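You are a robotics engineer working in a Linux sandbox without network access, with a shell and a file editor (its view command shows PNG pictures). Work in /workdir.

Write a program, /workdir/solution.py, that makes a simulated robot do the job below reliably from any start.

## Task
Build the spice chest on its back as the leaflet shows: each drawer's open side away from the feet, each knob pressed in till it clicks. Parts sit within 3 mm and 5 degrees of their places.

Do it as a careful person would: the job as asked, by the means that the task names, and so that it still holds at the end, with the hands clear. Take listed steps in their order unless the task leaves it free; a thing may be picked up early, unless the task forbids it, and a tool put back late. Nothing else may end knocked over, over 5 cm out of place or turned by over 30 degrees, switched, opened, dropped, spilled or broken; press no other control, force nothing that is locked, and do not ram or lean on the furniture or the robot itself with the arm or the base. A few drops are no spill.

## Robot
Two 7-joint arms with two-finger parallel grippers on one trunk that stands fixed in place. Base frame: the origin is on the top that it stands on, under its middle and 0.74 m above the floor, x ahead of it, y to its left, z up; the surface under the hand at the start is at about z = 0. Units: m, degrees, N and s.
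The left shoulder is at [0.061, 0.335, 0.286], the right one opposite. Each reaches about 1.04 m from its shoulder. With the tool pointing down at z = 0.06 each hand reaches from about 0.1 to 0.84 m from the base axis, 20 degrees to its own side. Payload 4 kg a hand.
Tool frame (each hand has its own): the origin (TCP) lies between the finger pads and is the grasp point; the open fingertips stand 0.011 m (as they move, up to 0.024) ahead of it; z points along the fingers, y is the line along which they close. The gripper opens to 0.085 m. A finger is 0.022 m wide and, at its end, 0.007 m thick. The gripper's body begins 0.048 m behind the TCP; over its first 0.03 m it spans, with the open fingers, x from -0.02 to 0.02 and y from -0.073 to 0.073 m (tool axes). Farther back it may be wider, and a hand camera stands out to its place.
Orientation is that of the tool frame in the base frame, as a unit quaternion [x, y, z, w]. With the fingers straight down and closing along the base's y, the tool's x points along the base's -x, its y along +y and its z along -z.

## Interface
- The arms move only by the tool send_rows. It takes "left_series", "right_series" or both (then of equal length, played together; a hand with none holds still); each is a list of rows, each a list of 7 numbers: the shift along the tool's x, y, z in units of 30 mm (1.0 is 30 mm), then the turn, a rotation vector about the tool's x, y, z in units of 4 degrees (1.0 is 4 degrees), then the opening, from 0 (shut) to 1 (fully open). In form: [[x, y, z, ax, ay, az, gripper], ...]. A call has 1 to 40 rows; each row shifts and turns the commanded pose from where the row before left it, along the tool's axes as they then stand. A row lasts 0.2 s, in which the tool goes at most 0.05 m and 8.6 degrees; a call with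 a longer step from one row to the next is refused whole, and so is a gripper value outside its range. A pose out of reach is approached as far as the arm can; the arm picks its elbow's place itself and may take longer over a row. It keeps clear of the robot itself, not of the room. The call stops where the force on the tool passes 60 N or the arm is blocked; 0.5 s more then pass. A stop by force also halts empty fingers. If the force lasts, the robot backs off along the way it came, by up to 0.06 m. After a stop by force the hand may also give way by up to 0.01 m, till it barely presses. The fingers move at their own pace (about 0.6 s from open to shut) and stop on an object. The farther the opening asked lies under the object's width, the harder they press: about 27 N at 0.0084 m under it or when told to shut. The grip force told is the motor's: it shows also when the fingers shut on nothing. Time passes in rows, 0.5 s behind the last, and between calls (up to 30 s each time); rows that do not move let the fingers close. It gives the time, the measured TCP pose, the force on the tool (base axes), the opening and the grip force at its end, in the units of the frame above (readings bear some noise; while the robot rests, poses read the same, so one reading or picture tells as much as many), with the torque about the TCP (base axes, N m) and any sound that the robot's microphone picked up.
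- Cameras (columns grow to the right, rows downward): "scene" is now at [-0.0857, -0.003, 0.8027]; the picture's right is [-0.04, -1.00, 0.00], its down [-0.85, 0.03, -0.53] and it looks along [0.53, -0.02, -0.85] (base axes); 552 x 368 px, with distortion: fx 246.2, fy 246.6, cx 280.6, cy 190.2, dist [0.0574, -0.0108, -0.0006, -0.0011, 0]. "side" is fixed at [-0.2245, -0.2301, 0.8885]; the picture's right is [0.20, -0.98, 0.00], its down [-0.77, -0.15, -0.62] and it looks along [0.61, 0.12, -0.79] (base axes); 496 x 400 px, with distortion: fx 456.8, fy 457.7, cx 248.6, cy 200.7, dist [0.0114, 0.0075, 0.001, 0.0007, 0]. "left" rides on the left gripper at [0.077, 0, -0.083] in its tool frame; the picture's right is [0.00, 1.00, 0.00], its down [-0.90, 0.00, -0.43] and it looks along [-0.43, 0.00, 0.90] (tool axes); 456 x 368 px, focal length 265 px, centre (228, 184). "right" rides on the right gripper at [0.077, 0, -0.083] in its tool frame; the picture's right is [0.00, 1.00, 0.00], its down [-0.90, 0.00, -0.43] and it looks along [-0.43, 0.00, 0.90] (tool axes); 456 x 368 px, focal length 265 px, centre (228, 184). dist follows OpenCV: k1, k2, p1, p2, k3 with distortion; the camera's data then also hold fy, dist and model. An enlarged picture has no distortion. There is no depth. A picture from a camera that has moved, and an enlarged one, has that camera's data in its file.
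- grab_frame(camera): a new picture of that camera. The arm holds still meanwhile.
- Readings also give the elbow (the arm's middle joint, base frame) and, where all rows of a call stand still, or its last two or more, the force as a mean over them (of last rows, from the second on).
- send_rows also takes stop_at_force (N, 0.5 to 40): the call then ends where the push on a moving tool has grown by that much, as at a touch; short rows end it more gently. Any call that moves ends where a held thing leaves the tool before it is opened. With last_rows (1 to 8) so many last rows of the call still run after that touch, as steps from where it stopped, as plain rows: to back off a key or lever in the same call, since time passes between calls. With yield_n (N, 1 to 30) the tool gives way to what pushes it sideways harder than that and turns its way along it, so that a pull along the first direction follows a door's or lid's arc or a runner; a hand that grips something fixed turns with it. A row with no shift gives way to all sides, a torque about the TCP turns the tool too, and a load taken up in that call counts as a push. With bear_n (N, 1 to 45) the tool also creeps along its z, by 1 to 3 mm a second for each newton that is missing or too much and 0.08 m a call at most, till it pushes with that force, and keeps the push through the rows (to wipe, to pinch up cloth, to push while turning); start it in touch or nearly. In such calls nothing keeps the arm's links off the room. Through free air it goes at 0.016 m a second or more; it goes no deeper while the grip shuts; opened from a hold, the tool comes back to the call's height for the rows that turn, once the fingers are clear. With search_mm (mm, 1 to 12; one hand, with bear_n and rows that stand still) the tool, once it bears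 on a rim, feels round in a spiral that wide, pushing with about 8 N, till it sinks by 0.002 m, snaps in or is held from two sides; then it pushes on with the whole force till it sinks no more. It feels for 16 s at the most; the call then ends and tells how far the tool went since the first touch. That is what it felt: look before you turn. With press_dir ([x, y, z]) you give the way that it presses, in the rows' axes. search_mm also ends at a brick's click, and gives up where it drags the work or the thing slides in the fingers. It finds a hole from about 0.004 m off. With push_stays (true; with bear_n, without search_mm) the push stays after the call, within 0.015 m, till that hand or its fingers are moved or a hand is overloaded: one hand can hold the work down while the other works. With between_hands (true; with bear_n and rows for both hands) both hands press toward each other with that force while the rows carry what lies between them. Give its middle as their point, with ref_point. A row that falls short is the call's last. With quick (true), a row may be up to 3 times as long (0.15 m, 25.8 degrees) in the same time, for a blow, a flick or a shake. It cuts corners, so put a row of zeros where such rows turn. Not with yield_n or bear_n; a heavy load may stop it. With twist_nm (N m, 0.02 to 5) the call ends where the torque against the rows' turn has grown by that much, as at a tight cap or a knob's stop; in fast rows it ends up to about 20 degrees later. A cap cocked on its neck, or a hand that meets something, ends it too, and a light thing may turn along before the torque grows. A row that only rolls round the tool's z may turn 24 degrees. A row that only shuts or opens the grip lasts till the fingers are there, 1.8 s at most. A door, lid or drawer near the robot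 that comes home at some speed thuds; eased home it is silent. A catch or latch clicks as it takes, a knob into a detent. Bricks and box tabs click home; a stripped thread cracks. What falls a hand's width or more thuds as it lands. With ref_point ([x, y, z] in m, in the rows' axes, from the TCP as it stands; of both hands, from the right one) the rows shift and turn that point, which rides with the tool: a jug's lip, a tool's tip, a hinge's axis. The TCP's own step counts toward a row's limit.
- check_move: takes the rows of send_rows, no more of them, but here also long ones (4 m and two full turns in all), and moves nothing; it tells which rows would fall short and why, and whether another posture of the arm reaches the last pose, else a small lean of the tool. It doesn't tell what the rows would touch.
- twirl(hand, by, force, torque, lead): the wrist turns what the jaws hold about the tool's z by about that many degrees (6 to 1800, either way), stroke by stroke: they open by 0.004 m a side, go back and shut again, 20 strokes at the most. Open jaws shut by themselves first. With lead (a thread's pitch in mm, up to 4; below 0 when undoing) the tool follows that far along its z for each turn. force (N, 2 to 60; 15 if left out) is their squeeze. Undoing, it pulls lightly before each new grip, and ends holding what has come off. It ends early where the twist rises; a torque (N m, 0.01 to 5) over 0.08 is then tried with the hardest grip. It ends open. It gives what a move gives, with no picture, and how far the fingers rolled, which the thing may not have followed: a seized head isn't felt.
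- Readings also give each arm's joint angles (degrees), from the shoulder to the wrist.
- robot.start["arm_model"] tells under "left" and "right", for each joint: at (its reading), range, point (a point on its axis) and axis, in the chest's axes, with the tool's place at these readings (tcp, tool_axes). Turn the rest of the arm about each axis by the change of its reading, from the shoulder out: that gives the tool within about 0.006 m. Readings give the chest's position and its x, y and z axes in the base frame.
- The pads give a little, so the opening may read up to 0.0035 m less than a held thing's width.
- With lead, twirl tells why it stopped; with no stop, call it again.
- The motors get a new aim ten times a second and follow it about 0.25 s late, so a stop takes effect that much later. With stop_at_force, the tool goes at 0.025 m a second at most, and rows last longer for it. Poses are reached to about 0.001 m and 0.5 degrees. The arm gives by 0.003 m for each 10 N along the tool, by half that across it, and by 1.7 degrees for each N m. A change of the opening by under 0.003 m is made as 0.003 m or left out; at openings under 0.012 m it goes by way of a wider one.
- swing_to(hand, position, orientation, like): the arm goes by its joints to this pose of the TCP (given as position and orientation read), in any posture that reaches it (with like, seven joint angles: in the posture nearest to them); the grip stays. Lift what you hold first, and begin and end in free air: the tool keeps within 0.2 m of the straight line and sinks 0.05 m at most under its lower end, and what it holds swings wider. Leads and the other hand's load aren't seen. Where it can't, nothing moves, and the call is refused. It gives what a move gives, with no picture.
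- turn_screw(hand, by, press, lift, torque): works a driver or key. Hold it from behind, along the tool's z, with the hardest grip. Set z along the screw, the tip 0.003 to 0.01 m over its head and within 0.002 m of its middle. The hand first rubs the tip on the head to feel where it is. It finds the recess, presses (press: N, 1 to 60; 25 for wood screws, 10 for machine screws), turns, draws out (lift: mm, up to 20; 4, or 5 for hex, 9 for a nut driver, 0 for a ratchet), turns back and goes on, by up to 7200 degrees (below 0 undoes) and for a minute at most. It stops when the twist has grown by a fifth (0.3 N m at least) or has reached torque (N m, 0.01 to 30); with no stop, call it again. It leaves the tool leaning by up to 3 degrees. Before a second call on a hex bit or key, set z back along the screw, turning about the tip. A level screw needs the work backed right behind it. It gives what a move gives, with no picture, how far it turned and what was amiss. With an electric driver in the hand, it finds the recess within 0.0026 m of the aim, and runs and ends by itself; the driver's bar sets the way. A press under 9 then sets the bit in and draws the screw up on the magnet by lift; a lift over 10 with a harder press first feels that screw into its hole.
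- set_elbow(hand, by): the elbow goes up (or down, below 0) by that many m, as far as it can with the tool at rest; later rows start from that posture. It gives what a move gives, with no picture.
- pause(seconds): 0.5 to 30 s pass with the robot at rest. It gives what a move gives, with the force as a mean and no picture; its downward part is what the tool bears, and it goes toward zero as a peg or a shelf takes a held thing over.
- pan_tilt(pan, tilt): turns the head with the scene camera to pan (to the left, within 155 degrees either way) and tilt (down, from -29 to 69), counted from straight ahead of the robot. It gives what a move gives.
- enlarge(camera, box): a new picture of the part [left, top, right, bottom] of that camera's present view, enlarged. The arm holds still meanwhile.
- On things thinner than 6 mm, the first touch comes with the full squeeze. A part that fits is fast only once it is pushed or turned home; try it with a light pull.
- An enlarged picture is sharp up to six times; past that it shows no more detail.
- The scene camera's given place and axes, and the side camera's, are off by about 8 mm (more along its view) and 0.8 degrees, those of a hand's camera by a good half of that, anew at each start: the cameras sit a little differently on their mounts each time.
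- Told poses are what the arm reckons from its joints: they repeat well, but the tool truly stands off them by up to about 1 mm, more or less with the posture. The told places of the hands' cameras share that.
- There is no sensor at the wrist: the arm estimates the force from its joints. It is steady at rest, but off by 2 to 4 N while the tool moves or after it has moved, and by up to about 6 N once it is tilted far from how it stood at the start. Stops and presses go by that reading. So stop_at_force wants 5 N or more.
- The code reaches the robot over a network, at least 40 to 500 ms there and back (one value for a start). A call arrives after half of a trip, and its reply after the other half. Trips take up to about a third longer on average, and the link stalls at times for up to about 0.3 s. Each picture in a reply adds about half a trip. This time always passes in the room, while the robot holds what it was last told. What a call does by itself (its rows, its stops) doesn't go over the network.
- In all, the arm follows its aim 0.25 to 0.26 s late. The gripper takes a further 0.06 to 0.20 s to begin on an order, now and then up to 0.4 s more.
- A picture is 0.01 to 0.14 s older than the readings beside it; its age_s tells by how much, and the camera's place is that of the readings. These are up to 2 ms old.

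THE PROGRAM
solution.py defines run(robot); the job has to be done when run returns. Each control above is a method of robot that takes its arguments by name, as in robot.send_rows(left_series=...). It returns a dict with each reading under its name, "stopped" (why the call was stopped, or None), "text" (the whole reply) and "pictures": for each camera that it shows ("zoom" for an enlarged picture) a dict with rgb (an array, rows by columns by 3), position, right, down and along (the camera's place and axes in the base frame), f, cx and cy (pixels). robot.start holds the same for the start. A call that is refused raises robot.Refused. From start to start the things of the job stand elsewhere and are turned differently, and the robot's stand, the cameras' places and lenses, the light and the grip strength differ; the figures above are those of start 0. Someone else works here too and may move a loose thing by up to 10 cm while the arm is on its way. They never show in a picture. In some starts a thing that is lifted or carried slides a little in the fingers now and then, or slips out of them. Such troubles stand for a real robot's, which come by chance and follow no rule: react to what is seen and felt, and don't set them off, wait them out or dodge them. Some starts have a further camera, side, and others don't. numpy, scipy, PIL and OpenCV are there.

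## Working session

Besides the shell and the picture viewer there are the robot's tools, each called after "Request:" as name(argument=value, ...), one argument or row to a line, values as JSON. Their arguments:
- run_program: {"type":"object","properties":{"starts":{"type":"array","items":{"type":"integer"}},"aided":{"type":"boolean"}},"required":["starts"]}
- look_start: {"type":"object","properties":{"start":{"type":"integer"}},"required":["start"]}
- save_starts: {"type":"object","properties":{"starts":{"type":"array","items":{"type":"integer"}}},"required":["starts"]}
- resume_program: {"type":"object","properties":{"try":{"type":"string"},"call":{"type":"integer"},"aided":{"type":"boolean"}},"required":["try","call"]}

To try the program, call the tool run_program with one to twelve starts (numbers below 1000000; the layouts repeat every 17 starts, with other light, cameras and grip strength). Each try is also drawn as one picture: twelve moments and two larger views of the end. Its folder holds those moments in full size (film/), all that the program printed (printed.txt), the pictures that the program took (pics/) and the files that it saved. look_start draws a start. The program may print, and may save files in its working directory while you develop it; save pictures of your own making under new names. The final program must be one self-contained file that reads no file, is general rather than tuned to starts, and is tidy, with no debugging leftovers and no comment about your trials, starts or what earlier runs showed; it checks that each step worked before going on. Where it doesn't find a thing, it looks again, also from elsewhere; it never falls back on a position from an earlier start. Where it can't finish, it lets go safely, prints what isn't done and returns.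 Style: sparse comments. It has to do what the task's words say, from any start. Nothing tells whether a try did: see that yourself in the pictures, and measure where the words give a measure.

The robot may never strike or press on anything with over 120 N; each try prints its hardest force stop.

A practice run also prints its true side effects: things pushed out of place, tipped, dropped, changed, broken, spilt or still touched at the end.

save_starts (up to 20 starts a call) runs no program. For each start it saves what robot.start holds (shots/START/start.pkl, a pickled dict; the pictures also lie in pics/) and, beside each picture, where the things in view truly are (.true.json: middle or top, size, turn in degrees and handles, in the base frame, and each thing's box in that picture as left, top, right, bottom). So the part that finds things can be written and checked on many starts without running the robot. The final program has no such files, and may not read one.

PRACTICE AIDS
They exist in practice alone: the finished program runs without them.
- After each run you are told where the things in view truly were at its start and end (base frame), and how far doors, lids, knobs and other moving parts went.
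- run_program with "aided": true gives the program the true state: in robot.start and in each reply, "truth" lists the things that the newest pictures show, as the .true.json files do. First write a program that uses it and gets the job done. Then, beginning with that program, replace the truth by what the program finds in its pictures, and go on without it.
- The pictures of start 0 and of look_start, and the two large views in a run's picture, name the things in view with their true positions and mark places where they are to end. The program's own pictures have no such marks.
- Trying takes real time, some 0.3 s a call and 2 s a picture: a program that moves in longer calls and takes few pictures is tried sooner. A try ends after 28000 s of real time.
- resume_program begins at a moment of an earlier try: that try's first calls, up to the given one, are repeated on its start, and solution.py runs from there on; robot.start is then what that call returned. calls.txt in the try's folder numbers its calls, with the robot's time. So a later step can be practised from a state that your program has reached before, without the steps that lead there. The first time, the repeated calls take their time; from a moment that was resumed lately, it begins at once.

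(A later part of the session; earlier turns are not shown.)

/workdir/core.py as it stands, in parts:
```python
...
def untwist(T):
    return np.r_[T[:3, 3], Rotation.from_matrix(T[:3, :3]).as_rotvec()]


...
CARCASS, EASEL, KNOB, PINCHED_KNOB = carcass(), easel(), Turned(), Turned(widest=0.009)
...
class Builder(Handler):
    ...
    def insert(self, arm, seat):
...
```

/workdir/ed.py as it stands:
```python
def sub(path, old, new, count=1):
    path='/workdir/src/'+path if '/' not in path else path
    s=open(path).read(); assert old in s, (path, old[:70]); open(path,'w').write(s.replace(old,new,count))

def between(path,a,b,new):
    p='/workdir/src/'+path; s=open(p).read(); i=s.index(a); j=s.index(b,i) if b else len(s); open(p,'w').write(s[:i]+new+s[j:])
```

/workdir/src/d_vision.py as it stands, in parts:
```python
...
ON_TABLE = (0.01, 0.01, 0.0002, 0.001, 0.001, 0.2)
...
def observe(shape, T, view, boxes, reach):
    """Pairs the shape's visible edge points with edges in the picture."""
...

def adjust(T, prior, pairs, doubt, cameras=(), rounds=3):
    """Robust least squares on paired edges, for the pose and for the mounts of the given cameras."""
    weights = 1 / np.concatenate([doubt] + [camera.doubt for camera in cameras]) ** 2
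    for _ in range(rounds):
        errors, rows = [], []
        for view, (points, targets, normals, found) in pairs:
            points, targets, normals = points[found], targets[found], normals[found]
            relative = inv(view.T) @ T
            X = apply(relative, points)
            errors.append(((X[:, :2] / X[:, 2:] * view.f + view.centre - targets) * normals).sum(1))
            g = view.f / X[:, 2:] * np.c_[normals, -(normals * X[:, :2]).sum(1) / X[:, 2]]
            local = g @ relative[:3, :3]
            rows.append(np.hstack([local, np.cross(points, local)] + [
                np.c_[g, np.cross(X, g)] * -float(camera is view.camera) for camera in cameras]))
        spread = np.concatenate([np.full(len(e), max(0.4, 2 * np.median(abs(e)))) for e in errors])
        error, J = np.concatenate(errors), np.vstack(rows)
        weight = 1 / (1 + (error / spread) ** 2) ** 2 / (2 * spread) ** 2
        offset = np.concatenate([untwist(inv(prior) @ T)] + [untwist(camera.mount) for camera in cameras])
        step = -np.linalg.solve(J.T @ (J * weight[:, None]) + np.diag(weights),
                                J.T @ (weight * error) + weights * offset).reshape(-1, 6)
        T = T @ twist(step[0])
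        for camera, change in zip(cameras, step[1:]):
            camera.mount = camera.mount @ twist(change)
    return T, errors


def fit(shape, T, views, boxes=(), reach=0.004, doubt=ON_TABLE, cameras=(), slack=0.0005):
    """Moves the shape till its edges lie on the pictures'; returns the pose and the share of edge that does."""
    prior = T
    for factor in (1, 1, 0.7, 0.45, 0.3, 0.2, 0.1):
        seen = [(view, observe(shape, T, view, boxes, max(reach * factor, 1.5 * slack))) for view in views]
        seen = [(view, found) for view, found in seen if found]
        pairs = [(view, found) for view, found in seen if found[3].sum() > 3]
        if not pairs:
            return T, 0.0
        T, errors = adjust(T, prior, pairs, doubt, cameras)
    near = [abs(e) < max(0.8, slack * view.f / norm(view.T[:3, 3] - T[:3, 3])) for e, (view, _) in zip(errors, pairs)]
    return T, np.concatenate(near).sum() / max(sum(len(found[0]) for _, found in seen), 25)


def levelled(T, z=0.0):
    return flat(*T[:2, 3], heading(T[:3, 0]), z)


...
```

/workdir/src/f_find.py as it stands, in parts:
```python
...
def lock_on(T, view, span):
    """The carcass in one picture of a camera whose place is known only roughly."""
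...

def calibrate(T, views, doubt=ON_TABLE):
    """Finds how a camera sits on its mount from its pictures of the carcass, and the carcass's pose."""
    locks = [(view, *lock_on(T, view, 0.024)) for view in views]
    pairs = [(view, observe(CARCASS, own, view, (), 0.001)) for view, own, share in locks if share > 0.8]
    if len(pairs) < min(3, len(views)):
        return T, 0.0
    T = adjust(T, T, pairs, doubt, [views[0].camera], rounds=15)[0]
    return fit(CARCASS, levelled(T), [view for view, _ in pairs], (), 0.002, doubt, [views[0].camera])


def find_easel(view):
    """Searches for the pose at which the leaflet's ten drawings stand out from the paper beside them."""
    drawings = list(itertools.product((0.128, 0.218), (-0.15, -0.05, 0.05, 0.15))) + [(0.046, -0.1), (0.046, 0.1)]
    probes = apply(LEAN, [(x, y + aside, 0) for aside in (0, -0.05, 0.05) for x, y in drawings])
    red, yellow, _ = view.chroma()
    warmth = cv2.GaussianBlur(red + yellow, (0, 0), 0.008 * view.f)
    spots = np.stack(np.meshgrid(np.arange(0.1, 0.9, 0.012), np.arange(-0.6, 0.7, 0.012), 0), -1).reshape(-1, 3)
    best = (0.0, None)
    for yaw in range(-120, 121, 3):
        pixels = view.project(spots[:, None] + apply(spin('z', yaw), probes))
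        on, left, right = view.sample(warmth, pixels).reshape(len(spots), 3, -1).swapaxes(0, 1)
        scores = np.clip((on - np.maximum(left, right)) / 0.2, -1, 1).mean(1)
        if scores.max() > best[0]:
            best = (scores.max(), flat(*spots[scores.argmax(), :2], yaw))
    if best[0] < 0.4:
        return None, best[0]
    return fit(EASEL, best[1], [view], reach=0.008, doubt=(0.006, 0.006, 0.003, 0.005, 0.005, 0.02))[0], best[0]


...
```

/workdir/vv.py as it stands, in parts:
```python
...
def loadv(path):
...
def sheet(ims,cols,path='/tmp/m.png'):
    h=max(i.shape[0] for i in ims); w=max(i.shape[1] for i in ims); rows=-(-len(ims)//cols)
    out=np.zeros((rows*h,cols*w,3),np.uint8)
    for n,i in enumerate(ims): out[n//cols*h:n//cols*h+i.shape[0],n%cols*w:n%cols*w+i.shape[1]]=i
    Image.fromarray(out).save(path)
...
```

```bash
cd /workdir && cat src/h_grip.py src/b_shapes.py
```

```text
# ---------------------------------------------------------------- choosing how to take a part

Grip = collections.namedtuple('Grip', 'cost T hold width opening rough', defaults=(False,))
Way = collections.namedtuple('Way', 'arm grip q stopover meeting', defaults=(None, None))
HOVER = 0.06
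RELEASE = 0.007


def upright_grips(shape):
    """Grips on the top of a standing part; each with the tool's pose in the part's frame."""
    depth = 0.02 if shape in BOARDS else 0.015
    for yaw, pitch, roll, offset in itertools.product((0, 90, 180, 270), (0, 15, -15, 30, -30, 45, -45), (0, 10, -10),
                                                      (0, 0.03, -0.03, 0.05, -0.05)):
        span, width = shape.half[1::-1] * (1, 2) if yaw % 180 else shape.half[:2] * (1, 2)
        if width < 0.08 and (not offset or span > 0.08) and not (roll and (shape in BOARDS or yaw % 180)):
            sine = np.sin(np.radians(pitch))
            tip = spin('z', yaw) @ shift(0.008 * sine - offset, 0, DEPTH - depth + 0.003 * abs(sine))
            T, unrolled = (tip @ facing(0, pitch, angle) @ shift(z=-fingertip(width)) for angle in (roll, 0))
            cost = abs(pitch) / 15 + abs(roll) / 2 + abs(offset) / 0.006 + 2 * bool(yaw % 180)
            yield Grip(cost, T, inv(unrolled), width, min(width + (0.03 if roll else 0.02), FULL_OPENING))


def knob_grips():
    """Grips on a lying knob. Those that show its peg to the camera can set it in; the rough ones only shift it."""
    across = itertools.product((48, 40, 55, 32, 15, 0, -20, -40, -55), (0, 8, -8, 15, -15), [0], [0])
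    skewed = itertools.product(range(-60, 61, 15), (0, 14, -14), (20, -20, 40, -40, 65, -65, 90), [0])
    offside = itertools.product((0, 10, -10), [0], (0, 20, -20, 40, -40, 65, -65, 90), (0.006, -0.006))
    for (lean, roll, skew, aside), flip in itertools.product(list(across) + list(skewed) + list(offside), (0, 180)):
        sine, rolled, skewing = abs(np.sin(np.radians((lean, roll, skew))))
        low = aside or 0.005 * np.clip(lean / 25, -1, 1)
        ahead = (0.0084 - (0.011 - low * np.sign(lean)) * sine - 0.02 * rolled) / np.cos(np.radians(lean))
        width = 0.02 + 0.012 * skewing
        if ahead > 0.0025:
            T = spin('y', 78) @ shift(0.009 * skewing ** 2) @ facing(180 + skew, -lean, roll * bool(skew))
            T = T @ shift(low, 0, min(ahead, 0.008) - fingertip(width)) @ spin('z', flip)
            rough = bool(skew or flip or lean < 30)
            cost = abs(roll) / 6 + (4 + abs(lean) / 30 + 2 * skewing + bool(aside) if rough else abs(lean - 48) / 20)
            yield Grip(cost, spin('z', 0 if skew else roll) @ T, inv(T), width, width + 0.014, rough)


def rescue_grips(shape):
    """Rough grips from all sides on a fallen board or drawer; a board counts as held by its upper half."""
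    pad = np.array(list(itertools.product(np.linspace(-0.01, 0.01, 11), [0], np.arange(-0.001, -0.03, -0.002))))
    skin, overturns = shape.skin(0.004), [np.eye(4), about_middle(spin('y', 180))][:1 + (shape in BOARDS)]
    for jaws, angle in itertools.product((spin('z', 90), np.eye(4), spin('x', 90)), range(0, 360, 15)):
        frame = shape.bounds.T @ jaws @ spin('y', angle)
        width, X = 2 * abs(frame[:3, 1]) @ shape.half, apply(inv(frame), skin)
        if width > 0.081 or shape in BOARDS and frame[2, 2] > 0.01:
            continue
        for aside, depth in itertools.product(np.arange(-0.084, 0.085, 0.012), (0.006, 0.011, 0.018)):
            tip = frame @ shift(aside, 0, X[abs(X[:, 0] - aside) < 0.011, 2].min(initial=1) + depth)
            touching = apply(tip, pad)[shape.bounds.distance(apply(tip, pad)) < 0]
            if len(touching) > (20 if shape in BOARDS else 45):
                cost = 3 + norm(touching.mean(0) - frame[:3, 3]) / 0.04 + 60 / len(touching) + (width > 0.07)
                for overturn, flip in itertools.product(overturns, (0, 180)):
                    T = tip @ shift(z=-fingertip(width)) @ spin('z', flip)
                    yield Grip(cost, overturn @ T, inv(T), width, min(round(width + 0.02, 3), FULL_OPENING), True)


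def knob_rescue_grips():
    for turn, angle, aside, ahead, flip in itertools.product(range(0, 360, 30), range(180, 361, 15), (0, 0.005, -0.005),
                                                             (0.003, 0.007), (0, 180)):
        T = spin('y', angle) @ shift(aside, 0, ahead - fingertip(0.02)) @ spin('z', flip)
        yield Grip(5 + abs(angle - 282) / 20 - ahead / 0.004, spin('z', turn) @ T, inv(T), 0.02, 0.034, True)


@functools.lru_cache(None)
def grips_of(shape, rescue=False):
    if shape is KNOB:
        grips = knob_rescue_grips() if rescue else knob_grips()
    else:
        grips = rescue_grips(shape) if rescue else upright_grips(shape)
    return sorted(grips, key=lambda grip: grip.cost)


def lowest(shape, T):
    return shape.bounds.moved(T).corners()[:, 2].min()


def lift_of(thing):
    return 0.045 if thing.shape is KNOB else max(0.12 - lowest(thing.shape, thing.T), 0.05)


def alike(shape, T):
    """The poses in which the part looks the same."""
    turns = range(0, 360, 15) if shape is KNOB else (0, 180) if shape in BOARDS[1:] else (0,)
    return [T @ spin('z', turn) for turn in turns]


def hands_apart(one, other):
    """The room between two hands, each given by its pose and opening."""
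    a, b = hand_spheres(one[1]), hand_spheres(other[1])
    return (norm(apply(one[0], a[:, :3])[:, None] - apply(other[0], b[:, :3]), axis=2) - a[:, 3:4] - b[:, 3] - b[:, 4]).min()


class Planner(Surveyor):
    def reachable(self, arm, thing, pairs, left_out=()):
        """For each pair of a pose of the part and a grip, the posture from which to take it, or None."""
        found, lift = [None] * len(pairs), lift_of(thing) * (self.other(arm).held is not thing)
        for opening in {grip.opening for _, grip in pairs}:
            chosen = [i for i, (_, grip) in enumerate(pairs) if grip.opening == opening]
            tools = [pairs[i][0] @ pairs[i][1].T for i in chosen]
            paths = [[T @ shift(z=-HOVER), T @ shift(z=-HOVER / 2), T, raised(T, lift / 2), raised(T, lift)] for T in tools]
            for i, Q in zip(chosen, self.postures(arm, paths, opening, left_out)):
                found[i] = None if Q is None else Q[0]
        return found

    def open_grips(self, thing):
        """The rescue grips for which the hand has room: the best ones, and unlike each other."""
        grips, boxes = grips_of(thing.shape, True), [box for box in self.boxes() if box.distance(thing.middle) < 0.3]
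        tools, free = thing.T @ np.array([grip.T for grip in grips]), []
        for width, opening in {(grip.width, grip.opening) for grip in grips}:
            chosen = np.flatnonzero((tools[:, 2, 2] < -0.35) & [grip.width == width for grip in grips])
            tips = [(x, y * (width / 2 + 0.004), fingertip(width)) for x in (-0.011, 0.011) for y in (-1, 1)]
            chosen = chosen[apply_each(tools[chosen], np.array(tips))[..., 2].min(1) > 0.0012]
            hand = hand_spheres(opening)
            X = apply_each(tools[chosen], hand[:, :3])
            room = np.min([X[..., 2] + 0.001] + [box.distance(X) for box in boxes], axis=0)
            free += list(chosen[(room - hand[:, 3] - hand[:, 4] * self.busy.caution).min(1) > 0])
        kept = []
        for i in sorted(free, key=lambda i: grips[i].cost + 4 * tools[i, 2, 2]):
            if len(kept) < 100 and (norm((tools[kept] - tools[i])[:, :3] * (1, 1, 1, 20), axis=(1, 2)) > 0.4).all():
                kept.append(i)
        return [grips[i]._replace(cost=grips[i].cost + 4 + 4 * tools[i, 2, 2]) for i in kept]

    def hidden(self, thing, tool):
        """Whether other things hide the top of the part from the camera of a hand at this pose."""
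        X, eye = apply(thing.T, thing.shape.skin()), apply(tool, CAMERA[:3, 3])
        X = X[X[:, 2] > X[:, 2].max() - 0.02]
        return np.any([box.hides(eye, X) for box in self.boxes(thing)], axis=0).mean() > 0.25

    def picks(self, thing, rescue=False):
        """The ways to take the part, the best first; grips like those that have failed come last."""
        grips, picks = self.open_grips(thing) if rescue else grips_of(thing.shape), []
        T = lying(*thing.T[:2, 3], heading(-thing.T[:3, 2])) if thing.shape is KNOB and not rescue else thing.T
        for arm in [arm for arm in self.arms if not arm.held]:
            for grip, q in zip(grips, self.reachable(arm, thing, [(T, grip) for grip in grips])):
                failures = sum(max(np.divide(gap(grip.T, other), (0.02, 20))) < 1 for other in thing.failures)
                if q is not None:
                    cost = grip.cost + strain(q) + self.crossing(arm, q) + 0.5 * (arm is not self.busy) + 2 * failures
                    picks.append((cost, Way(arm, grip, q)))
        return sorted(picks, key=lambda pick: pick[0])

    def shortfall(self, thing, tool, width, most):
        """How far above its place the hand has to let go of the part for want of room, or None if too far."""
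        hand, rises = hand_spheres(width + RELEASE), np.arange(0, most, 0.002)
        X = apply(tool, hand[:, :3]) + rises[:, None, None] * (0, 0, 1)
        boxes = [box for box in self.boxes(thing) if box.distance(tool[:3, 3]) < 0.4]
        room = np.min([X[..., 2]] + [box.distance(X) for box in boxes], axis=0) - hand[:, 3] - hand[:, 4]
        return next((rise for rise, least in zip(rises, room.min(1)) if least > 0), None)

    def landings(self, arm, thing, hold, width, goals):
        """The goals to which the part so held can be brought: cost, goal, and the posture above it."""
        options = []
        for goal in goals:
            T, level = goal @ inv(hold), lowest(thing.shape, goal)
            rise = self.shortfall(thing, T, width, 0.034 if thing.shape is not KNOB and level > FLOOR / 2 else 0.005)
            if rise is not None:
                above = (0.165 if thing.shape is KNOB else 0.13) - level
                options.append((rise, goal, [raised(T, above), raised(T, (above + rise) / 2), raised(T, rise)]))
        paths = self.postures(arm, [path for _, _, path in options], width + RELEASE, (thing,)) if options else []
        return sorted(((rise / 0.01 + strain(Q[0]) + 0.1 * abs(Q[0, 6]) + 0.3 * abs(Q[0, 4]), goal, Q[0])
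                       for (rise, goal, _), Q in zip(options, paths) if Q is not None), key=lambda each: each[0])

    def direct(self, thing, picks, goals):
        """The best pick that can also be landed at one of the goals: its cost, the way and the goal."""
        best, landings = (np.inf, None, None), {}
        for cost, way in picks:
            if cost < best[0]:
                key = way.arm, way.grip.hold.tobytes()
                if key not in landings:
                    landings[key] = self.landings(way.arm, thing, way.grip.hold, way.grip.width, goals)
                for extra, goal, _ in landings[key][:1]:
                    best = min(best, (cost + extra, way, goal), key=lambda each: each[0])
        return best

    def free_places(self, thing, tilt=0):
        """The roomiest poses in which the part stands, or lies on its side, within the ground that the kit covers."""
        T = lying(0, 0, 0) if thing.shape is KNOB else about_middle(spin('x', tilt))
        T = raised(T, -lowest(thing.shape, T) * bool(tilt))
        spots = [(x, y) for x in np.arange(0.15, 0.7, 0.025) for y in np.arange(-0.45, 0.6, 0.025)
                 if cv2.pointPolygonTest(self.ground, (x, y), True) > 0.01]
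        places = np.array([(x, y, yaw) for x, y in spots for yaw in range(0, 360, 30)])
        poses = rigids(Rotation.from_euler('z', places[:, 2:], degrees=True), places * (1, 1, 0)) @ T
        X = apply_each(poses, thing.shape.skin(0.05))
        room = np.min([box.distance(X) for box in self.boxes(thing)]
                      + [norm((X - arm.base)[..., :2], axis=2) - 0.12 for arm in self.arms], axis=(0, 2))
        kept = []
        for i in np.argsort(0.1 * norm(poses[:, :3, 3] - self.chest.middle, axis=1) - np.minimum(room, 0.07)):
            if room[i] > 0.02 and len(kept) < 64 and (norm((places[kept] - places[i]) / (0.08, 0.08, 45), axis=1) > 1).all():
                kept.append(i)
        return list(poses[kept])

    def stopovers(self, thing, goals):
        """Poses on the top from which the part can be brought to a goal with a good grip."""
        poses = self.free_places(thing)
        usable = np.zeros(len(poses), bool)
        for arm, grip in itertools.product(self.arms, grips_of(thing.shape)[:3]):
            if poses and self.landings(arm, thing, grip.hold, grip.width, goals):
                postures = self.reachable(arm, thing, [(T, grip) for T in poses], (thing,))
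                usable |= [q is not None and strain(q) < 0.3 for q in postures]
        return [T for T, good in zip(poses, usable) if good] or poses

    def meeting(self, thing, giver, grip):
        """The posture in which a hand with this grip best offers the part to the other hand, with its cost."""
        taker, best, first = self.other(giver), (np.inf, None), inv(grip.hold)
        seconds = [second for second in grips_of(thing.shape) if all(
            hands_apart((first, grip.width + RELEASE), (second.T @ shift(z=-back), second.opening)) > 0.008 for back in (0, 0.03))]
        poses = rigids(Rotation.random(6000, CHANCE), CHANCE.uniform((0.3, -0.15, 0.2), (0.65, 0.2, 0.4), (6000, 3)))
        for second in seconds[:3]:
            tools = poses @ first, poses @ second.T
            ease = np.min([T[:, :3, 2] @ (0.3, -0.6 * arm.side, -0.75) for arm, T in zip((giver, taker), tools)], axis=0)
            paths = [[[T @ shift(z=-HOVER), T] for T in each[np.argsort(-ease)[:80]]] for each in tools]
            offers = self.postures(giver, paths[0], grip.width + RELEASE, (thing,), apply(grip.hold, thing.shape.skin()))
            for P, Q in zip(offers, self.postures(taker, paths[1], second.opening, (thing,))):
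                if P is not None and Q is not None and second.cost / 3 + strain(P[1]) + strain(Q[1]) < best[0]:
                    if taker.room(Q, second.opening, [], giver.spheres(P[1], False)).min() > 0.03:
                        best = (second.cost / 3 + strain(P[1]) + strain(Q[1]), P[1])
        return best

    def plan(self, thing, goals):
        """How to take the part, and a stopover on the top or a change of hands if that is wanted for a better grip."""
        stopovers, held = None, any(arm.held is thing for arm in self.arms)
        for caution, rescue in itertools.product((1.0, 0.5, 0.15), (False,) if held else (False, True)[int(thing.fallen):]):
            for arm in self.arms:
                arm.caution = caution
            picks = self.picks(thing, rescue)
            cost, way, _ = self.direct(thing, [pick for pick in picks if thing.known and not pick[1].grip.rough], goals)
            if way and cost < min(picks[0][0] + 6, 9):
                return way
            stopovers = stopovers or self.stopovers(thing, goals)
            other_cost, other, stopover = self.direct(thing, picks[:40 if rescue else None], stopovers)
            if other and (not way or other_cost < cost - 2 and not thing.relaid):
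                return other._replace(stopover=stopover)
            if way:
                return way
            best = (np.inf, None)
            for cost, way in picks[:30 * (rescue and thing.shape is not KNOB)]:
                if cost < best[0] - 2:
                    extra, q = self.meeting(thing, way.arm, way.grip)
                    best = min(best, (cost + extra, way._replace(meeting=q)), key=lambda each: each[0])
            if best[0] < np.inf:
                return best[1]
        raise Trouble(f'no hand can take a {thing.shape.name} to its place')

# ---------------------------------------------------------------- the kit
# A part's frame: origin under its middle, x along it, y toward its open or grooved side.

DEPTH = 0.080
FLOOR = 0.006
RIM = FLOOR + DEPTH
HOLE_RADIUS = 0.0041
LEAN = spin('y', -60)


def chain(*points):
    return list(zip(points[:-1], points[1:]))


def mirrored(segments):
    return segments + [tuple((-x, y, z) for x, y, z in ends) for ends in segments]


def rectangle(a, b, z):
    return chain((-a, -b, z), (a, -b, z), (a, b, z), (-a, b, z), (-a, -b, z))


def posts(a, b, low, high):
    return [((x, y, low), (x, y, high)) for x in (-a, a) for y in (-b, b)]


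class Shape:
    """Solid boxes for collisions and sight lines, and sampled edges for fitting to pictures."""

    def __init__(self, name, colour, boxes, segments, step=0.003, holes=()):
        self.name, self.colour, self.boxes, self.holes = name, colour, boxes, holes
        corners = np.concatenate([box.corners() for box in boxes])
        self.bounds = Box.between(corners.min(0), corners.max(0))
        self.half = self.bounds.half
        points, tangents = [], []
        for a, b in np.array(segments, float):
            n = max(4, int(norm(b - a) / step))
            points.append(a + np.linspace(0.1, 0.9, n)[:, None] * (b - a))
            tangents.append(np.tile(unit(b - a), (n, 1)))
        angle = np.linspace(0, 2 * np.pi, 20 if segments else 60, endpoint=False)
        ring = np.stack([np.cos(angle), np.sin(angle), 0 * angle], 1)
        for x in holes:
            points.append(ring * HOLE_RADIUS + (x, 0, DEPTH))
            tangents.append(np.cross((0, 0, 1), ring))
        self.points, self.tangents = np.concatenate(points), np.concatenate(tangents)

    def edges(self, eye):
        seen = ~np.any([box.hides(eye, self.points, -0.0012) for box in self.boxes], axis=0)
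        return self.points[seen], self.tangents[seen]

    def skin(self, step=0.025):
        axes = [np.linspace(-h, h, int(2 * h / step) + 2) for h in self.half]
        grid = np.array(list(itertools.product(*axes)))
        return apply(self.bounds.T, grid[(abs(grid) > self.half - 1e-9).any(1)])


class Turned(Shape):
    """The knob: origin in the middle of the head, z from the peg to the head."""
    PROFILE = np.array([(-25, 0), (-25, 2.7), (-23.45, 3.9), (-16, 3.9), (-16, 6.95), (-14.5, 6.95), (-12, 4.95),
                        (-8, 4.95), (-5, 9.4), (-3, 9.95), (3, 9.95), (5.5, 8.45), (7, 3.85), (7, 0)]) / 1000

    def __init__(self, widest=0.01):
        self.name, self.colour, self.holes, self.widest = 'knob', 'brown', (), widest
        self.boxes = [Box.between((-0.009, -0.009, -0.006), (0.009, 0.009, 0.007)),
                      Box.between((-0.005, -0.005, -0.025), (0.005, 0.005, -0.006))]
        self.bounds = Box.between((-0.01, -0.01, -0.025), (0.01, 0.01, 0.007))
        self.half = self.bounds.half

    def inside(self, X):
        height, radius = self.PROFILE.T
        return np.hypot(X[..., 0], X[..., 1]) < np.interp(X[..., 2], height + 1e-7 * np.arange(len(height)), radius)

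    def edges(self, eye):
        points, tangents = [], []
        for (z0, r0), (z1, r1) in chain(*self.PROFILE):
            if r1 > 0:
                angle = np.linspace(0, 2 * np.pi, int(r1 * 9000), endpoint=False)
                ring = np.stack([np.cos(angle), np.sin(angle), 0 * angle], 1)
                points.append(ring * r1 + (0, 0, z1))
                tangents.append(np.cross((0, 0, 1), ring))
            cosine = (r0 + (r0 - r1) / max(z1 - z0, 1e-9) * (z0 - eye[2])) / max(np.hypot(*eye[:2]), 1e-6)
            if z1 > z0 and abs(cosine) < 1:
                for angle in np.arctan2(eye[1], eye[0]) + np.arccos(cosine) * np.array([-1, 1]):
                    a, b = (np.array([r * np.cos(angle), r * np.sin(angle), z]) for z, r in ((z0, r0), (z1, r1)))
                    n = max(2, int(norm(b - a) / 0.0007))
                    points.append(a + np.linspace(0.2, 0.8, n)[:, None] * (b - a))
                    tangents.append(np.tile(unit(b - a), (n, 1)))
        points, tangents = np.concatenate(points), np.concatenate(tangents)
        rays = unit(points - eye)
        across = unit(np.cross(rays, tangents))
        along = rays[:, None] * np.linspace(-0.025, 0.025, 81)[:, None]
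        free = [~self.inside((points + side * 0.0001 * across)[:, None] + along).any(1) for side in (-1, 1)]
        outline = (free[0] != free[1]) & (abs(points[:, 1]) < self.widest)
        return points[outline], tangents[outline]


class Board(Shape):
    """A board's rim is bevelled, so the line that shows depends on where it is seen from."""
    BEVEL = (0.001, 0.0023)

    def __init__(self, name, length, grooves=0):
        a, b = length / 2, 0.004
        super().__init__(name, 'red', [Box.between((-a, -b, 0), (a, b, DEPTH))], posts(a, b, 0.002, DEPTH - 0.002))
        self.grooves = grooves

    def edges(self, eye):
        points, tangents = ([each] for each in super().edges(eye))
        inset, drop = self.BEVEL
        for out, along in ((0, 1), (1, 0)):
            places = np.linspace(-1, 1, 60 if self.grooves and out else 12) * (self.half[along] - 0.002)
            places = places[abs(places) > 0.006 * bool(self.grooves and out)]
            for side, end in itertools.product((-1, 1), repeat=2):
                beside, beyond = side * eye[out] - self.half[out], end * (eye[2] - DEPTH / 2) - DEPTH / 2
                if beyond > 0 or beside > -0.05 * beyond:
                    outer = (beside < 0) == (beside * drop + beyond * inset > 0)
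                    X = np.full((len(places), 3), DEPTH / 2 + end * (DEPTH / 2 - drop * outer))
                    X[:, out], X[:, along] = side * (self.half[out] - inset * (not outer)), places
                    points.append(X)
                    tangents.append(np.tile(np.eye(3)[along], (len(X), 1)))
        return np.concatenate(points), np.concatenate(tangents)


def drawer(name, length, height, holes):
    a, b, top = length / 2, height / 2, DEPTH - 0.001
    return Shape(name, 'pale', [Box.between((-a, -b, 0), (a, b, DEPTH))],
                 rectangle(a, b, top) + rectangle(a, b, DEPTH - 0.012) + posts(a, b, 0.008, top), holes=holes)


def slab(name, a, b, height):
    return Shape(name, 'green', [Box.between((-a, -b, 0), (a, b, height))], rectangle(a, b, height - 0.0005))


def carcass():
    a, outer, low, high, crown, plinth = 0.0828, 0.0949, -0.0693, 0.0784, 0.094, 0.0895
    walls = [((a, -0.0814, 0), (outer, 0.09, RIM)), ((-outer, -0.0814, 0), (-a, 0.09, RIM)),
             ((-outer, -0.0814, 0), (outer, low, RIM)), ((-outer, high, 0), (outer, 0.09, RIM)),
             ((-outer, -0.0814, 0), (outer, 0.09, FLOOR)), ((-0.102, 0.092, 0), (0.102, 0.1014, crown)),
             ((-0.099, -0.0894, 0), (0.099, -0.0814, plinth)), ((0.063, -0.1014, 0), (0.097, -0.0894, plinth)),
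             ((-0.097, -0.1014, 0), (-0.063, -0.0894, plinth))]
    segments = chain((0, low, RIM), (a, low, RIM), (a, -0.019, RIM))
    segments += chain((a, 0.044, RIM), (a, high, RIM), (0.005, high, RIM))
    segments += chain((0, -0.0894, plinth), (0.058, -0.0894, plinth), (0.065, -0.1014, plinth),
                      (0.096, -0.1014, plinth), (0.0991, -0.0894, plinth))
    segments += [((a, -0.008, RIM), (a, 0.033, RIM)), ((0, -0.0894, 0), (0.058, -0.0894, 0))]
    segments += [((outer, -0.08, z), (outer, 0.088, z)) for z in (0, RIM)]
    segments += [((0, 0.1014, z), (0.104, 0.1014, z)) for z in (0, crown)]
    return Shape('carcass', 'red', [Box.between(*wall) for wall in walls], mirrored(segments), step=0.004)


def easel():
    """The leaflet on its stand: origin in the middle of its lower edge, leaning back toward +x."""
    length, a = 0.302, 0.212
    sheet = Box.between((0, -a, -0.004), (length, a, 0)).moved(LEAN)
    outline = chain(*apply(LEAN, [(0, -a, 0), (0, a, 0), (length, a, 0), (length, -a, 0), (0, -a, 0)]))
    return Shape('leaflet', None, [sheet, Box.between((0, -a, 0), (0.16, a, 0.004))], outline, step=0.012)


CARCASS, EASEL, KNOB, PINCHED_KNOB = carcass(), easel(), Turned(), Turned(widest=0.009)
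EASEL_BERTH = Box.between((0.1, -0.232, -0.03), (0.322, 0.232, 0.014)).moved(LEAN)
HOLE = Shape('hole', None, [Box.between((-0.006, -0.006, DEPTH - 0.004), (0.006, 0.006, DEPTH))], [], holes=(0,))
RACK, BLOCK = slab('rack', 0.0915, 0.057, 0.02), slab('knob block', 0.072, 0.034, 0.0175)
SINGLE_SHELF, DOUBLE_SHELF = Board('single groove shelf', 0.173, 1), Board('double groove shelf', 0.173, 2)
WIDE_DIVIDER, NARROW_DIVIDER = Board('wide divider', 0.048), Board('narrow divider', 0.040)
LONG_DRAWER = drawer('long drawer', 0.1646, 0.051, (-0.0433, 0.0433))
DEEP_DRAWER = drawer('deep drawer', 0.078, 0.043, (0,))
SHALLOW_DRAWER = drawer('shallow drawer', 0.078, 0.035, (0,))
BOARDS = (SINGLE_SHELF, DOUBLE_SHELF, WIDE_DIVIDER, NARROW_DIVIDER)
DRAWERS = (LONG_DRAWER, DEEP_DRAWER, SHALLOW_DRAWER)

# The leaflet's steps: each part and its place in the carcass, whose feet lie toward -y.
STEPS = [(SINGLE_SHELF, flat(0, -0.0134, 0, FLOOR)), (DOUBLE_SHELF, flat(0, 0.0385, 0, FLOOR)),
         (WIDE_DIVIDER, flat(0, 0.012, 90, FLOOR)), (NARROW_DIVIDER, flat(0, 0.0604, 90, FLOOR)),
         (LONG_DRAWER, flat(0, -0.0434, 0, FLOOR)),
         (DEEP_DRAWER, flat(-0.0434, 0.0126, 0, FLOOR)), (DEEP_DRAWER, flat(0.0434, 0.0126, 0, FLOOR)),
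         (SHALLOW_DRAWER, flat(-0.0434, 0.0605, 0, FLOOR)), (SHALLOW_DRAWER, flat(0.0434, 0.0605, 0, FLOOR))]


KIT = collections.Counter([shape for shape, _ in STEPS] + [KNOB] * 6)


def lying(x, y, yaw, level=0.0):
    """A knob on its side, its peg pointing along yaw."""
    return flat(x, y, yaw, level + 0.0104) @ spin('y', -78)


def about_middle(T):
    return shift(z=DEPTH / 2) @ T @ shift(z=-DEPTH / 2)


class Thing:
    def __init__(self, shape, T):
        self.shape, self.T = shape, T
        self.seat = None
        self.known = shape not in DRAWERS + (SINGLE_SHELF,)
        self.relaid = False
        self.failures = []

    @property
    def middle(self):
        return (self.T @ self.shape.bounds.T)[:3, 3]

    @property
    def fallen(self):
        """Whether it is otherwise than upright or, for a knob, on its side on the top."""
        if self.shape is KNOB:
            return abs(self.T[2, 3] - 0.0104) > 0.002 or abs(self.T[2, 2] - 0.21) > 0.15
        return self.T[2, 2] < 0.998 or self.T[2, 3] > 0.01

    def boxes(self):
        return [box.moved(self.T) for box in self.shape.boxes]
```

```bash
cd /workdir && cat > /tmp/e.py <<'E'
import sys; sys.path.insert(0,'/workdir')
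from ed import *
between('f_find.py','def calibrate(','def find_easel(','''def calibrate(T, views, doubt=ON_TABLE):
    """Finds how a camera sits on its mount from its pictures of the carcass; returns the carcass's pose, or None."""
    locks = [(view, *lock_on(T, view, 0.024)) for view in views]
    pairs = [(view, observe(CARCASS, own, view, (), 0.001)) for view, own, share in locks if share > 0.75]
    if len(pairs) >= min(3, len(views)):
        T, errors = adjust(T, T, pairs, doubt, [views[0].camera], rounds=15, noise=1.5)
        if all(np.median(abs(error)) < 0.012 * view.f for error, (view, _) in zip(errors, pairs)):
            return levelled(T)
    views[0].camera.mount = np.eye(4)


''')
sub('d_vision.py','cameras=(), rounds=3):','cameras=(), rounds=3, noise=0.4):')
sub('d_vision.py','max(0.4, 2 * np.median','max(noise, 2 * np.median')
sub('d_vision.py','doubt=ON_TABLE, cameras=(), slack=0.0005):','doubt=ON_TABLE, slack=0.0005):')
sub('d_vision.py','T, errors = adjust(T, prior, pairs, doubt, cameras)','T, errors = adjust(T, prior, pairs, doubt)')
E
python3 /tmp/e.py; grep -n "fit(" src/*.py | grep -v "def fit" | cut -c1-190 | wc -l; ./build.sh; cat build.sh; cat > t_tmp.py <<'E'
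from vv import *
import re
for f in sorted(glob.glob('runs/02[456]_*')):
    d,cams,views=loadv(f)
    T=views and d['things'][1][1]
    out=[]
    for name in ('right','left'):
        vs=[v for v in views if v.camera.name==name][:4]
        old=untwist(cams[name].mount)*(1000,1000,1000,57,57,57)
        cams[name].mount=np.eye(4)
        T1=calibrate(levelled(T),vs)
        out.append((None if T1 is None else (T1[:2,3]*1000).round(1).tolist(),(untwist(cams[name].mount)*(1000,1000,1000,57,57,57)-old).round(1).tolist()))
    print(f[5:],*out)
E
OPENBLAS_NUM_THREADS=1 python3 t_tmp.py
```

```text
14
#!/bin/bash
cd /workdir; cat src/[a-i]_*.py > core.py; cat core.py "$@" > solution.py
024_start1 ([470.9, -4.1], [0.3, 0.1, 0.1, 0.0, -0.1, 0.1]) ([470.9, -4.7], [-0.2, -0.5, 0.1, -0.1, 0.0, -0.0])
024_start10 ([292.1, 260.7], [-0.3, -0.0, 0.2, 0.0, 0.1, -0.1]) ([292.1, 261.8], [0.0, -0.1, 0.0, -0.0, 0.0, -0.0])
024_start4 ([296.2, 230.0], [0.0, 0.3, -0.1, 0.0, -0.0, -0.0]) ([296.3, 230.2], [0.1, -0.3, 0.1, -0.0, -0.0, 0.0])
024_start9 ([565.2, -90.9], [0.1, 0.4, -0.2, 0.1, -0.0, -0.0]) ([564.3, -91.4], [0.0, -0.8, 0.3, -0.1, -0.0, 0.0])
025_start11 ([473.9, -119.3], [-0.0, -0.1, 0.1, -0.0, -0.0, 0.0]) ([474.0, -119.1], [-0.2, 0.2, 0.1, 0.0, 0.1, -0.0])
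025_start12 ([152.2, 149.1], [0.5, 0.3, 0.0, 0.0, -0.1, 0.0]) ([152.0, 149.6], [-0.0, -0.2, 0.2, -0.1, -0.0, 0.0])
025_start13 ([278.3, 119.2], [-0.0, 0.2, -0.1, 0.0, 0.0, -0.0]) ([278.3, 119.0], [-0.2, 0.1, 0.2, 0.0, 0.0, -0.0])
025_start14 ([280.3, 234.9], [0.1, 0.2, -0.2, 0.0, -0.0, 0.0]) ([279.7, 234.1], [0.3, -0.0, 0.0, 0.0, -0.1, 0.2])
025_start15 ([293.2, 227.3], [-0.3, 0.4, 0.1, 0.1, 0.1, -0.1]) ([293.3, 227.3], [0.0, -0.0, 0.1, 0.0, -0.0, -0.0])
025_start16 ([295.1, 230.2], [-0.0, -0.1, -0.0, -0.0, 0.0, -0.0]) ([295.1, 230.8], [0.0, -0.1, 0.1, -0.0, -0.0, -0.0])
026_start19 ([207.2, 159.3], [0.2, 0.1, 0.1, 0.0, -0.0, -0.0]) ([207.6, 159.4], [0.3, 0.7, 0.1, 0.1, -0.1, 0.1])
026_start20 ([273.7, 229.7], [0.1, -0.1, -0.1, -0.0, -0.0, -0.0]) ([273.6, 230.2], [-0.1, 0.1, 0.1, 0.0, 0.0, -0.1])
026_start28 ([474.4, -119.5], [-0.0, 0.2, -0.1, 0.0, 0.0, 0.0]) ([473.7, -119.9], [0.1, 0.1, 0.1, 0.0, -0.0, -0.0])
026_start29 ([152.3, 149.7], [-0.1, -0.1, -0.1, -0.0, 0.0, 0.0]) ([151.4, 149.7], [0.3, -0.3, -0.0, -0.1, -0.0, 0.0])
026_start32 ([293.8, 226.9], [-0.1, 0.2, -0.2, 0.0, 0.0, -0.1]) ([295.0, 226.8], [0.1, -1.0, 0.2, -0.2, -0.0, 0.0])
026_start33 ([294.6, 230.3], [0.0, -0.2, 0.1, -0.0, -0.0, 0.1]) ([293.7, 230.8], [0.2, -0.8, -0.1, -0.2, -0.1, 0.2])
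```

```bash
cd /workdir && ./br.sh 026_start20 | tail -8 | cut -c1-200; ./br.sh 026_start28 026_start29 | cut -c1-200; grep -n -B8 "461 " runs/026_start19/log.txt | cut -c1-220 | tail -12; grep -B8 "^\[942 " runs/026_start19/log.txt | cut -c1-220 | tail -8;  grep -B6 -A3 "^\[782 " runs/026_start20/log.txt | cut -c1-220 | tail -12
```

```text
782/13 hole 0.4333 [-2.29  6.86  0.37]
782/13 TROUBLE a hole is not where it should be
806/13 review [0.27 0.23 0.05] knob
  call 819 send_rows heard: thud stopped in row 5 (left hand): the held thing left the tool
819/13 TROUBLE a knob slipped out of the left hand lost [('knob', ([452.0, 236.0, 182.0], -16, 47))]
836/13 review [0.45 0.24 0.18] knob lost [('knob', ([452.0, 236.0, 182.0], -16, 47))] ('turned walnut knob', [0.28, 0.275, 0.093], -23.0, 0) ('turned walnut knob', 
836/13 plan knob left 5.684 0.5 stopover 
last [929 1878s] done turned walnut knob [ 0.07  0.08 -8.64] -16.0 0
== 026_start28
175/2 hold 2 0.738 [ 0.15  0.07 -6.46 -0.04  0.31 -0.31] 0.5598
183/2 down -3.7867 [-1.4 -0.2  0.2]
184/2 down -4.0867 [-3.2  1.3  6.7]
197/2 down -3.7536 [-1.8  0.1  1.5]
198/2 down -4.0536 [-3.   1.3  7.7]
211/2 down -0.5654 [-1.2  0.3  1.3]
290/4 TROUBLE a long drawer slipped out of the right hand lost [('long drawer', ([668.0, -268.0, 121.0], -107, 0))]
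311/4 review [ 0.67 -0.27  0.12] long drawer lost [('long drawer', ([668.0, -268.0, 121.0], -107, 0))] ('long drawer box', [0.67, -0.267, 0.04], -109.0, 0)
311/4 block 0.0 None
363/5 TROUBLE a deep drawer slipped out of the right hand lost [('deep drawer', ([685.0, -100.0, 115.0], -30, 0))]
380/5 review [ 0.68 -0.1   0.12] deep drawer lost [('deep drawer', ([685.0, -100.0, 115.0], -30, 0))] ('deep drawer box', [0.793, -0.153, 0.04], -63.0, 0) ('deep d
380/5 block 0.0 None
380/5 seek deep drawer ([669.0, -144.0, 21.0], 149, 90) 0.9083 0.0 5.0 [1559.91 1542.02 1541.43 1529.51 1524.13 1523.35]
380/5 plan deep drawer right 5.797 1.0 stopover 
424/5 home 0.6899 [ 0.03  0.01  1.97 -0.01 -0.31 -0.06]
473/7 hold 1 0.8618 [-0.56  0.19 -4.29  0.11 -0.15 -0.25] 0.5571
483/7 home 0.9048 [ 0.63  0.11 -1.93 -0.    0.52  0.04]
566/10 plan knob left 6.8126 1.0 stopover 
587/10 sight 1.0 0.0 [  0.6    5.58  -4.52 -18.8    0.7   -4.05]
723/14 plan knob left 7.0 1.0 stopover 
735/14 TROUBLE the left hand did not get hold of a knob lost [('knob', ([157.0, -160.0, 8.0], 65, 77))]
760/14 review [ 0.16 -0.16  0.01] knob lost [('knob', ([157.0, -160.0, 8.0], 65, 77))] ('turned walnut knob', [0.432, -0.163, 0.093], 75.0, 0) ('turned walnut knob'
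760/14 plan knob left 7.1459 0.15 stopover 
last [821 1649s] done turned walnut knob [ 0.17  1.23 -8.24] -15.0 0
== 026_start29
142/1 hold 2 0.5746 [-0.72  0.11  0.45  0.09  0.12 -0.11] 0.5746
232/3 home 0.622 [-0.19  0.01  0.01  0.03 -0.03 -0.03]
362/7 home 0.5987 [ 0.09  0.29 -0.52 -0.01  0.34  0.  ]
436/10 plan knob left 5.684 1.0 stopover 
542/12 plan knob right 4.0 1.0 stopover 
594/13 plan knob left 4.0 1.0 stopover 
last [681 1466s] done turned walnut knob [ 1.49  0.16 -8.53] -16.0 0
218-[440 930s] done long drawer box [-0.4  -0.88 40.  ] 0.0 0
219-[440 930s] step 5
220-[447 952s] hollow deep drawer 1 0.8678 0.016
221-[447 952s] plan deep drawer right 0.0 1.0  
222-[457 984s] sight 0.875 0.0 [ 0.51  0.32 -0.06 -0.    0.01 -0.56]
223-[458 987s] near 0 [ 0.37 -0.43  0.43] [ 0.19 -0.13  0.27]
224-  call 459 send_rows stopped in row 9 (right hand): the force on the tool changed by as much as was asked; the commanded pose now lies on the row's line, as far along as the tool got
225-[459 989s] grip 0.0633 0.043 [ -0.33  -0.29 -10.67   0.12  -0.23   0.27]
226:[461 992s] TROUBLE the right hand did not get hold of a deep drawer lost [('deep drawer', ([289.0, -41.0, 40.0], -70, 0))]
[925 2008s] thumb [0.37 1.27 0.16] [ 0.3 -5.5 20.7] snap
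[928 2010s] done turned walnut knob [ 0.01 -0.93 -8.  ] -15.0 0
[928 2010s] step 14
[928 2010s] plan knob left 5.7856 1.0 stopover 
[937 2041s] sight 0.9786 0.0 [-0.29 -0.47  0.04  0.09 -0.24  0.  ]
[938 2043s] near 0 [-0.21 -0.1   0.16] [-0.05  0.02 -0.02]
[940 2048s] grip 0.0187 0.0277 [-0.18 -0.3   0.09 -0.05  0.02 -0.02]
[942 2051s] TROUBLE the left hand did not get hold of a knob lost [('knob', ([158.0, 543.0, 8.0], 146, 77))]
[769 1562s] sight 0.9959 0.0 [-0.1   0.86 -0.51 -0.85 -1.56  0.  ]
[770 1563s] near 0 [-0.07 -0.41 -0.37] [ 0.15 -0.18  0.05]
[772 1567s] grip 0.0196 0.02 [ 0.26  1.13 -0.07 -0.06  0.21 -0.17]
[778 1579s] hold 1 1.0 [ 0.28  0.11  0.22  0.58 -3.7  -0.  ] 1.0
[779 1579s] hole 1.0 [1.05 0.13 0.44]
[779 1579s] mouth [327.35 282.3   86.  ]
[782 1582s] hold 1 0.968 [ 0.07  0.23  0.06 -0.09  0.02  0.  ] 0.968
[782 1582s] hole 0.4333 [-2.29  6.86  0.37]
[782 1582s] TROUBLE a hole is not where it should be
[789 1598s] set down [-0.31 -0.55 -0.57] [-1.1  1.7  3.3]
[806 1632s] review [0.27 0.23 0.05] knob
[806 1632s] retrace carcass 0.7337 True
```

```bash
cd /workdir && grep "^\[477 " runs/026_start19/log.txt | cut -c1-420; grep -A12 "^\[477 " runs/026_start19/log.txt | tail -9 | cut -c1-200; sed -n 459p runs/026_start19/calls.txt; cat > t_tmp.py <<'E'
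from vv import *
d,cams,views=loadv('runs/026_start20')
vs=[v for v in views if 777<=v.tag<=782]
ims=[v.rgb for v in vs]
d,cams,views=loadv('runs/026_start19')
ims+=[v.rgb for v in views if 456<=v.tag<=470][:3]
sheet(ims,3)
E
OPENBLAS_NUM_THREADS=1 python3 t_tmp.py
```

```text
[477 1019s] review [ 0.29 -0.04  0.04] deep drawer lost [('deep drawer', ([289.0, -41.0, 40.0], -70, 0))] ('deep drawer box', [0.41, 0.113, 0.04], 93.0, 0) ('deep drawer box', [0.23, -0.018, 0.04], -63.0, 0)
[477 1019s] retrace carcass 0.8034 True
[477 1019s] retrace shallow drawer 0.8177 True
[477 1019s] retrace shallow drawer 0.7793 True
[477 1019s] block 0.0 None
[486 1043s] near 0 [-0.25  0.04 -0.38] [ 0.26 -0.02  0.18]
[488 1048s] grip 0.0432 0.043 [-0.65 -0.9  -0.98  0.35 -0.08  0.02]
[492 1054s] chest 0.9481 [206.12 162.     0.2 ] 6.9461
[492 1054s] hold 1 0.7315 [ 0.35  0.46 -0.91 -0.14 -0.12  0.35] 0.7315
[495 1058s] chest 0.9658 [205.96 162.29   0.07] 6.9562
[495 1058s] hold 1 0.6443 [ 0.84 -0.06  0.05 -0.08 -0.18 -0.03] 0.6443
[496 1060s] near 0 [0.18 0.58 0.25] [-0.32  0.18  0.1 ]
[497 1060s] above deep drawer box [ -1.53  -1.04 126.  ] 0.0 0
[498 1065s] down -9.0513 [3.5 1.2 0.4]
459 989.3 s send_rows
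```

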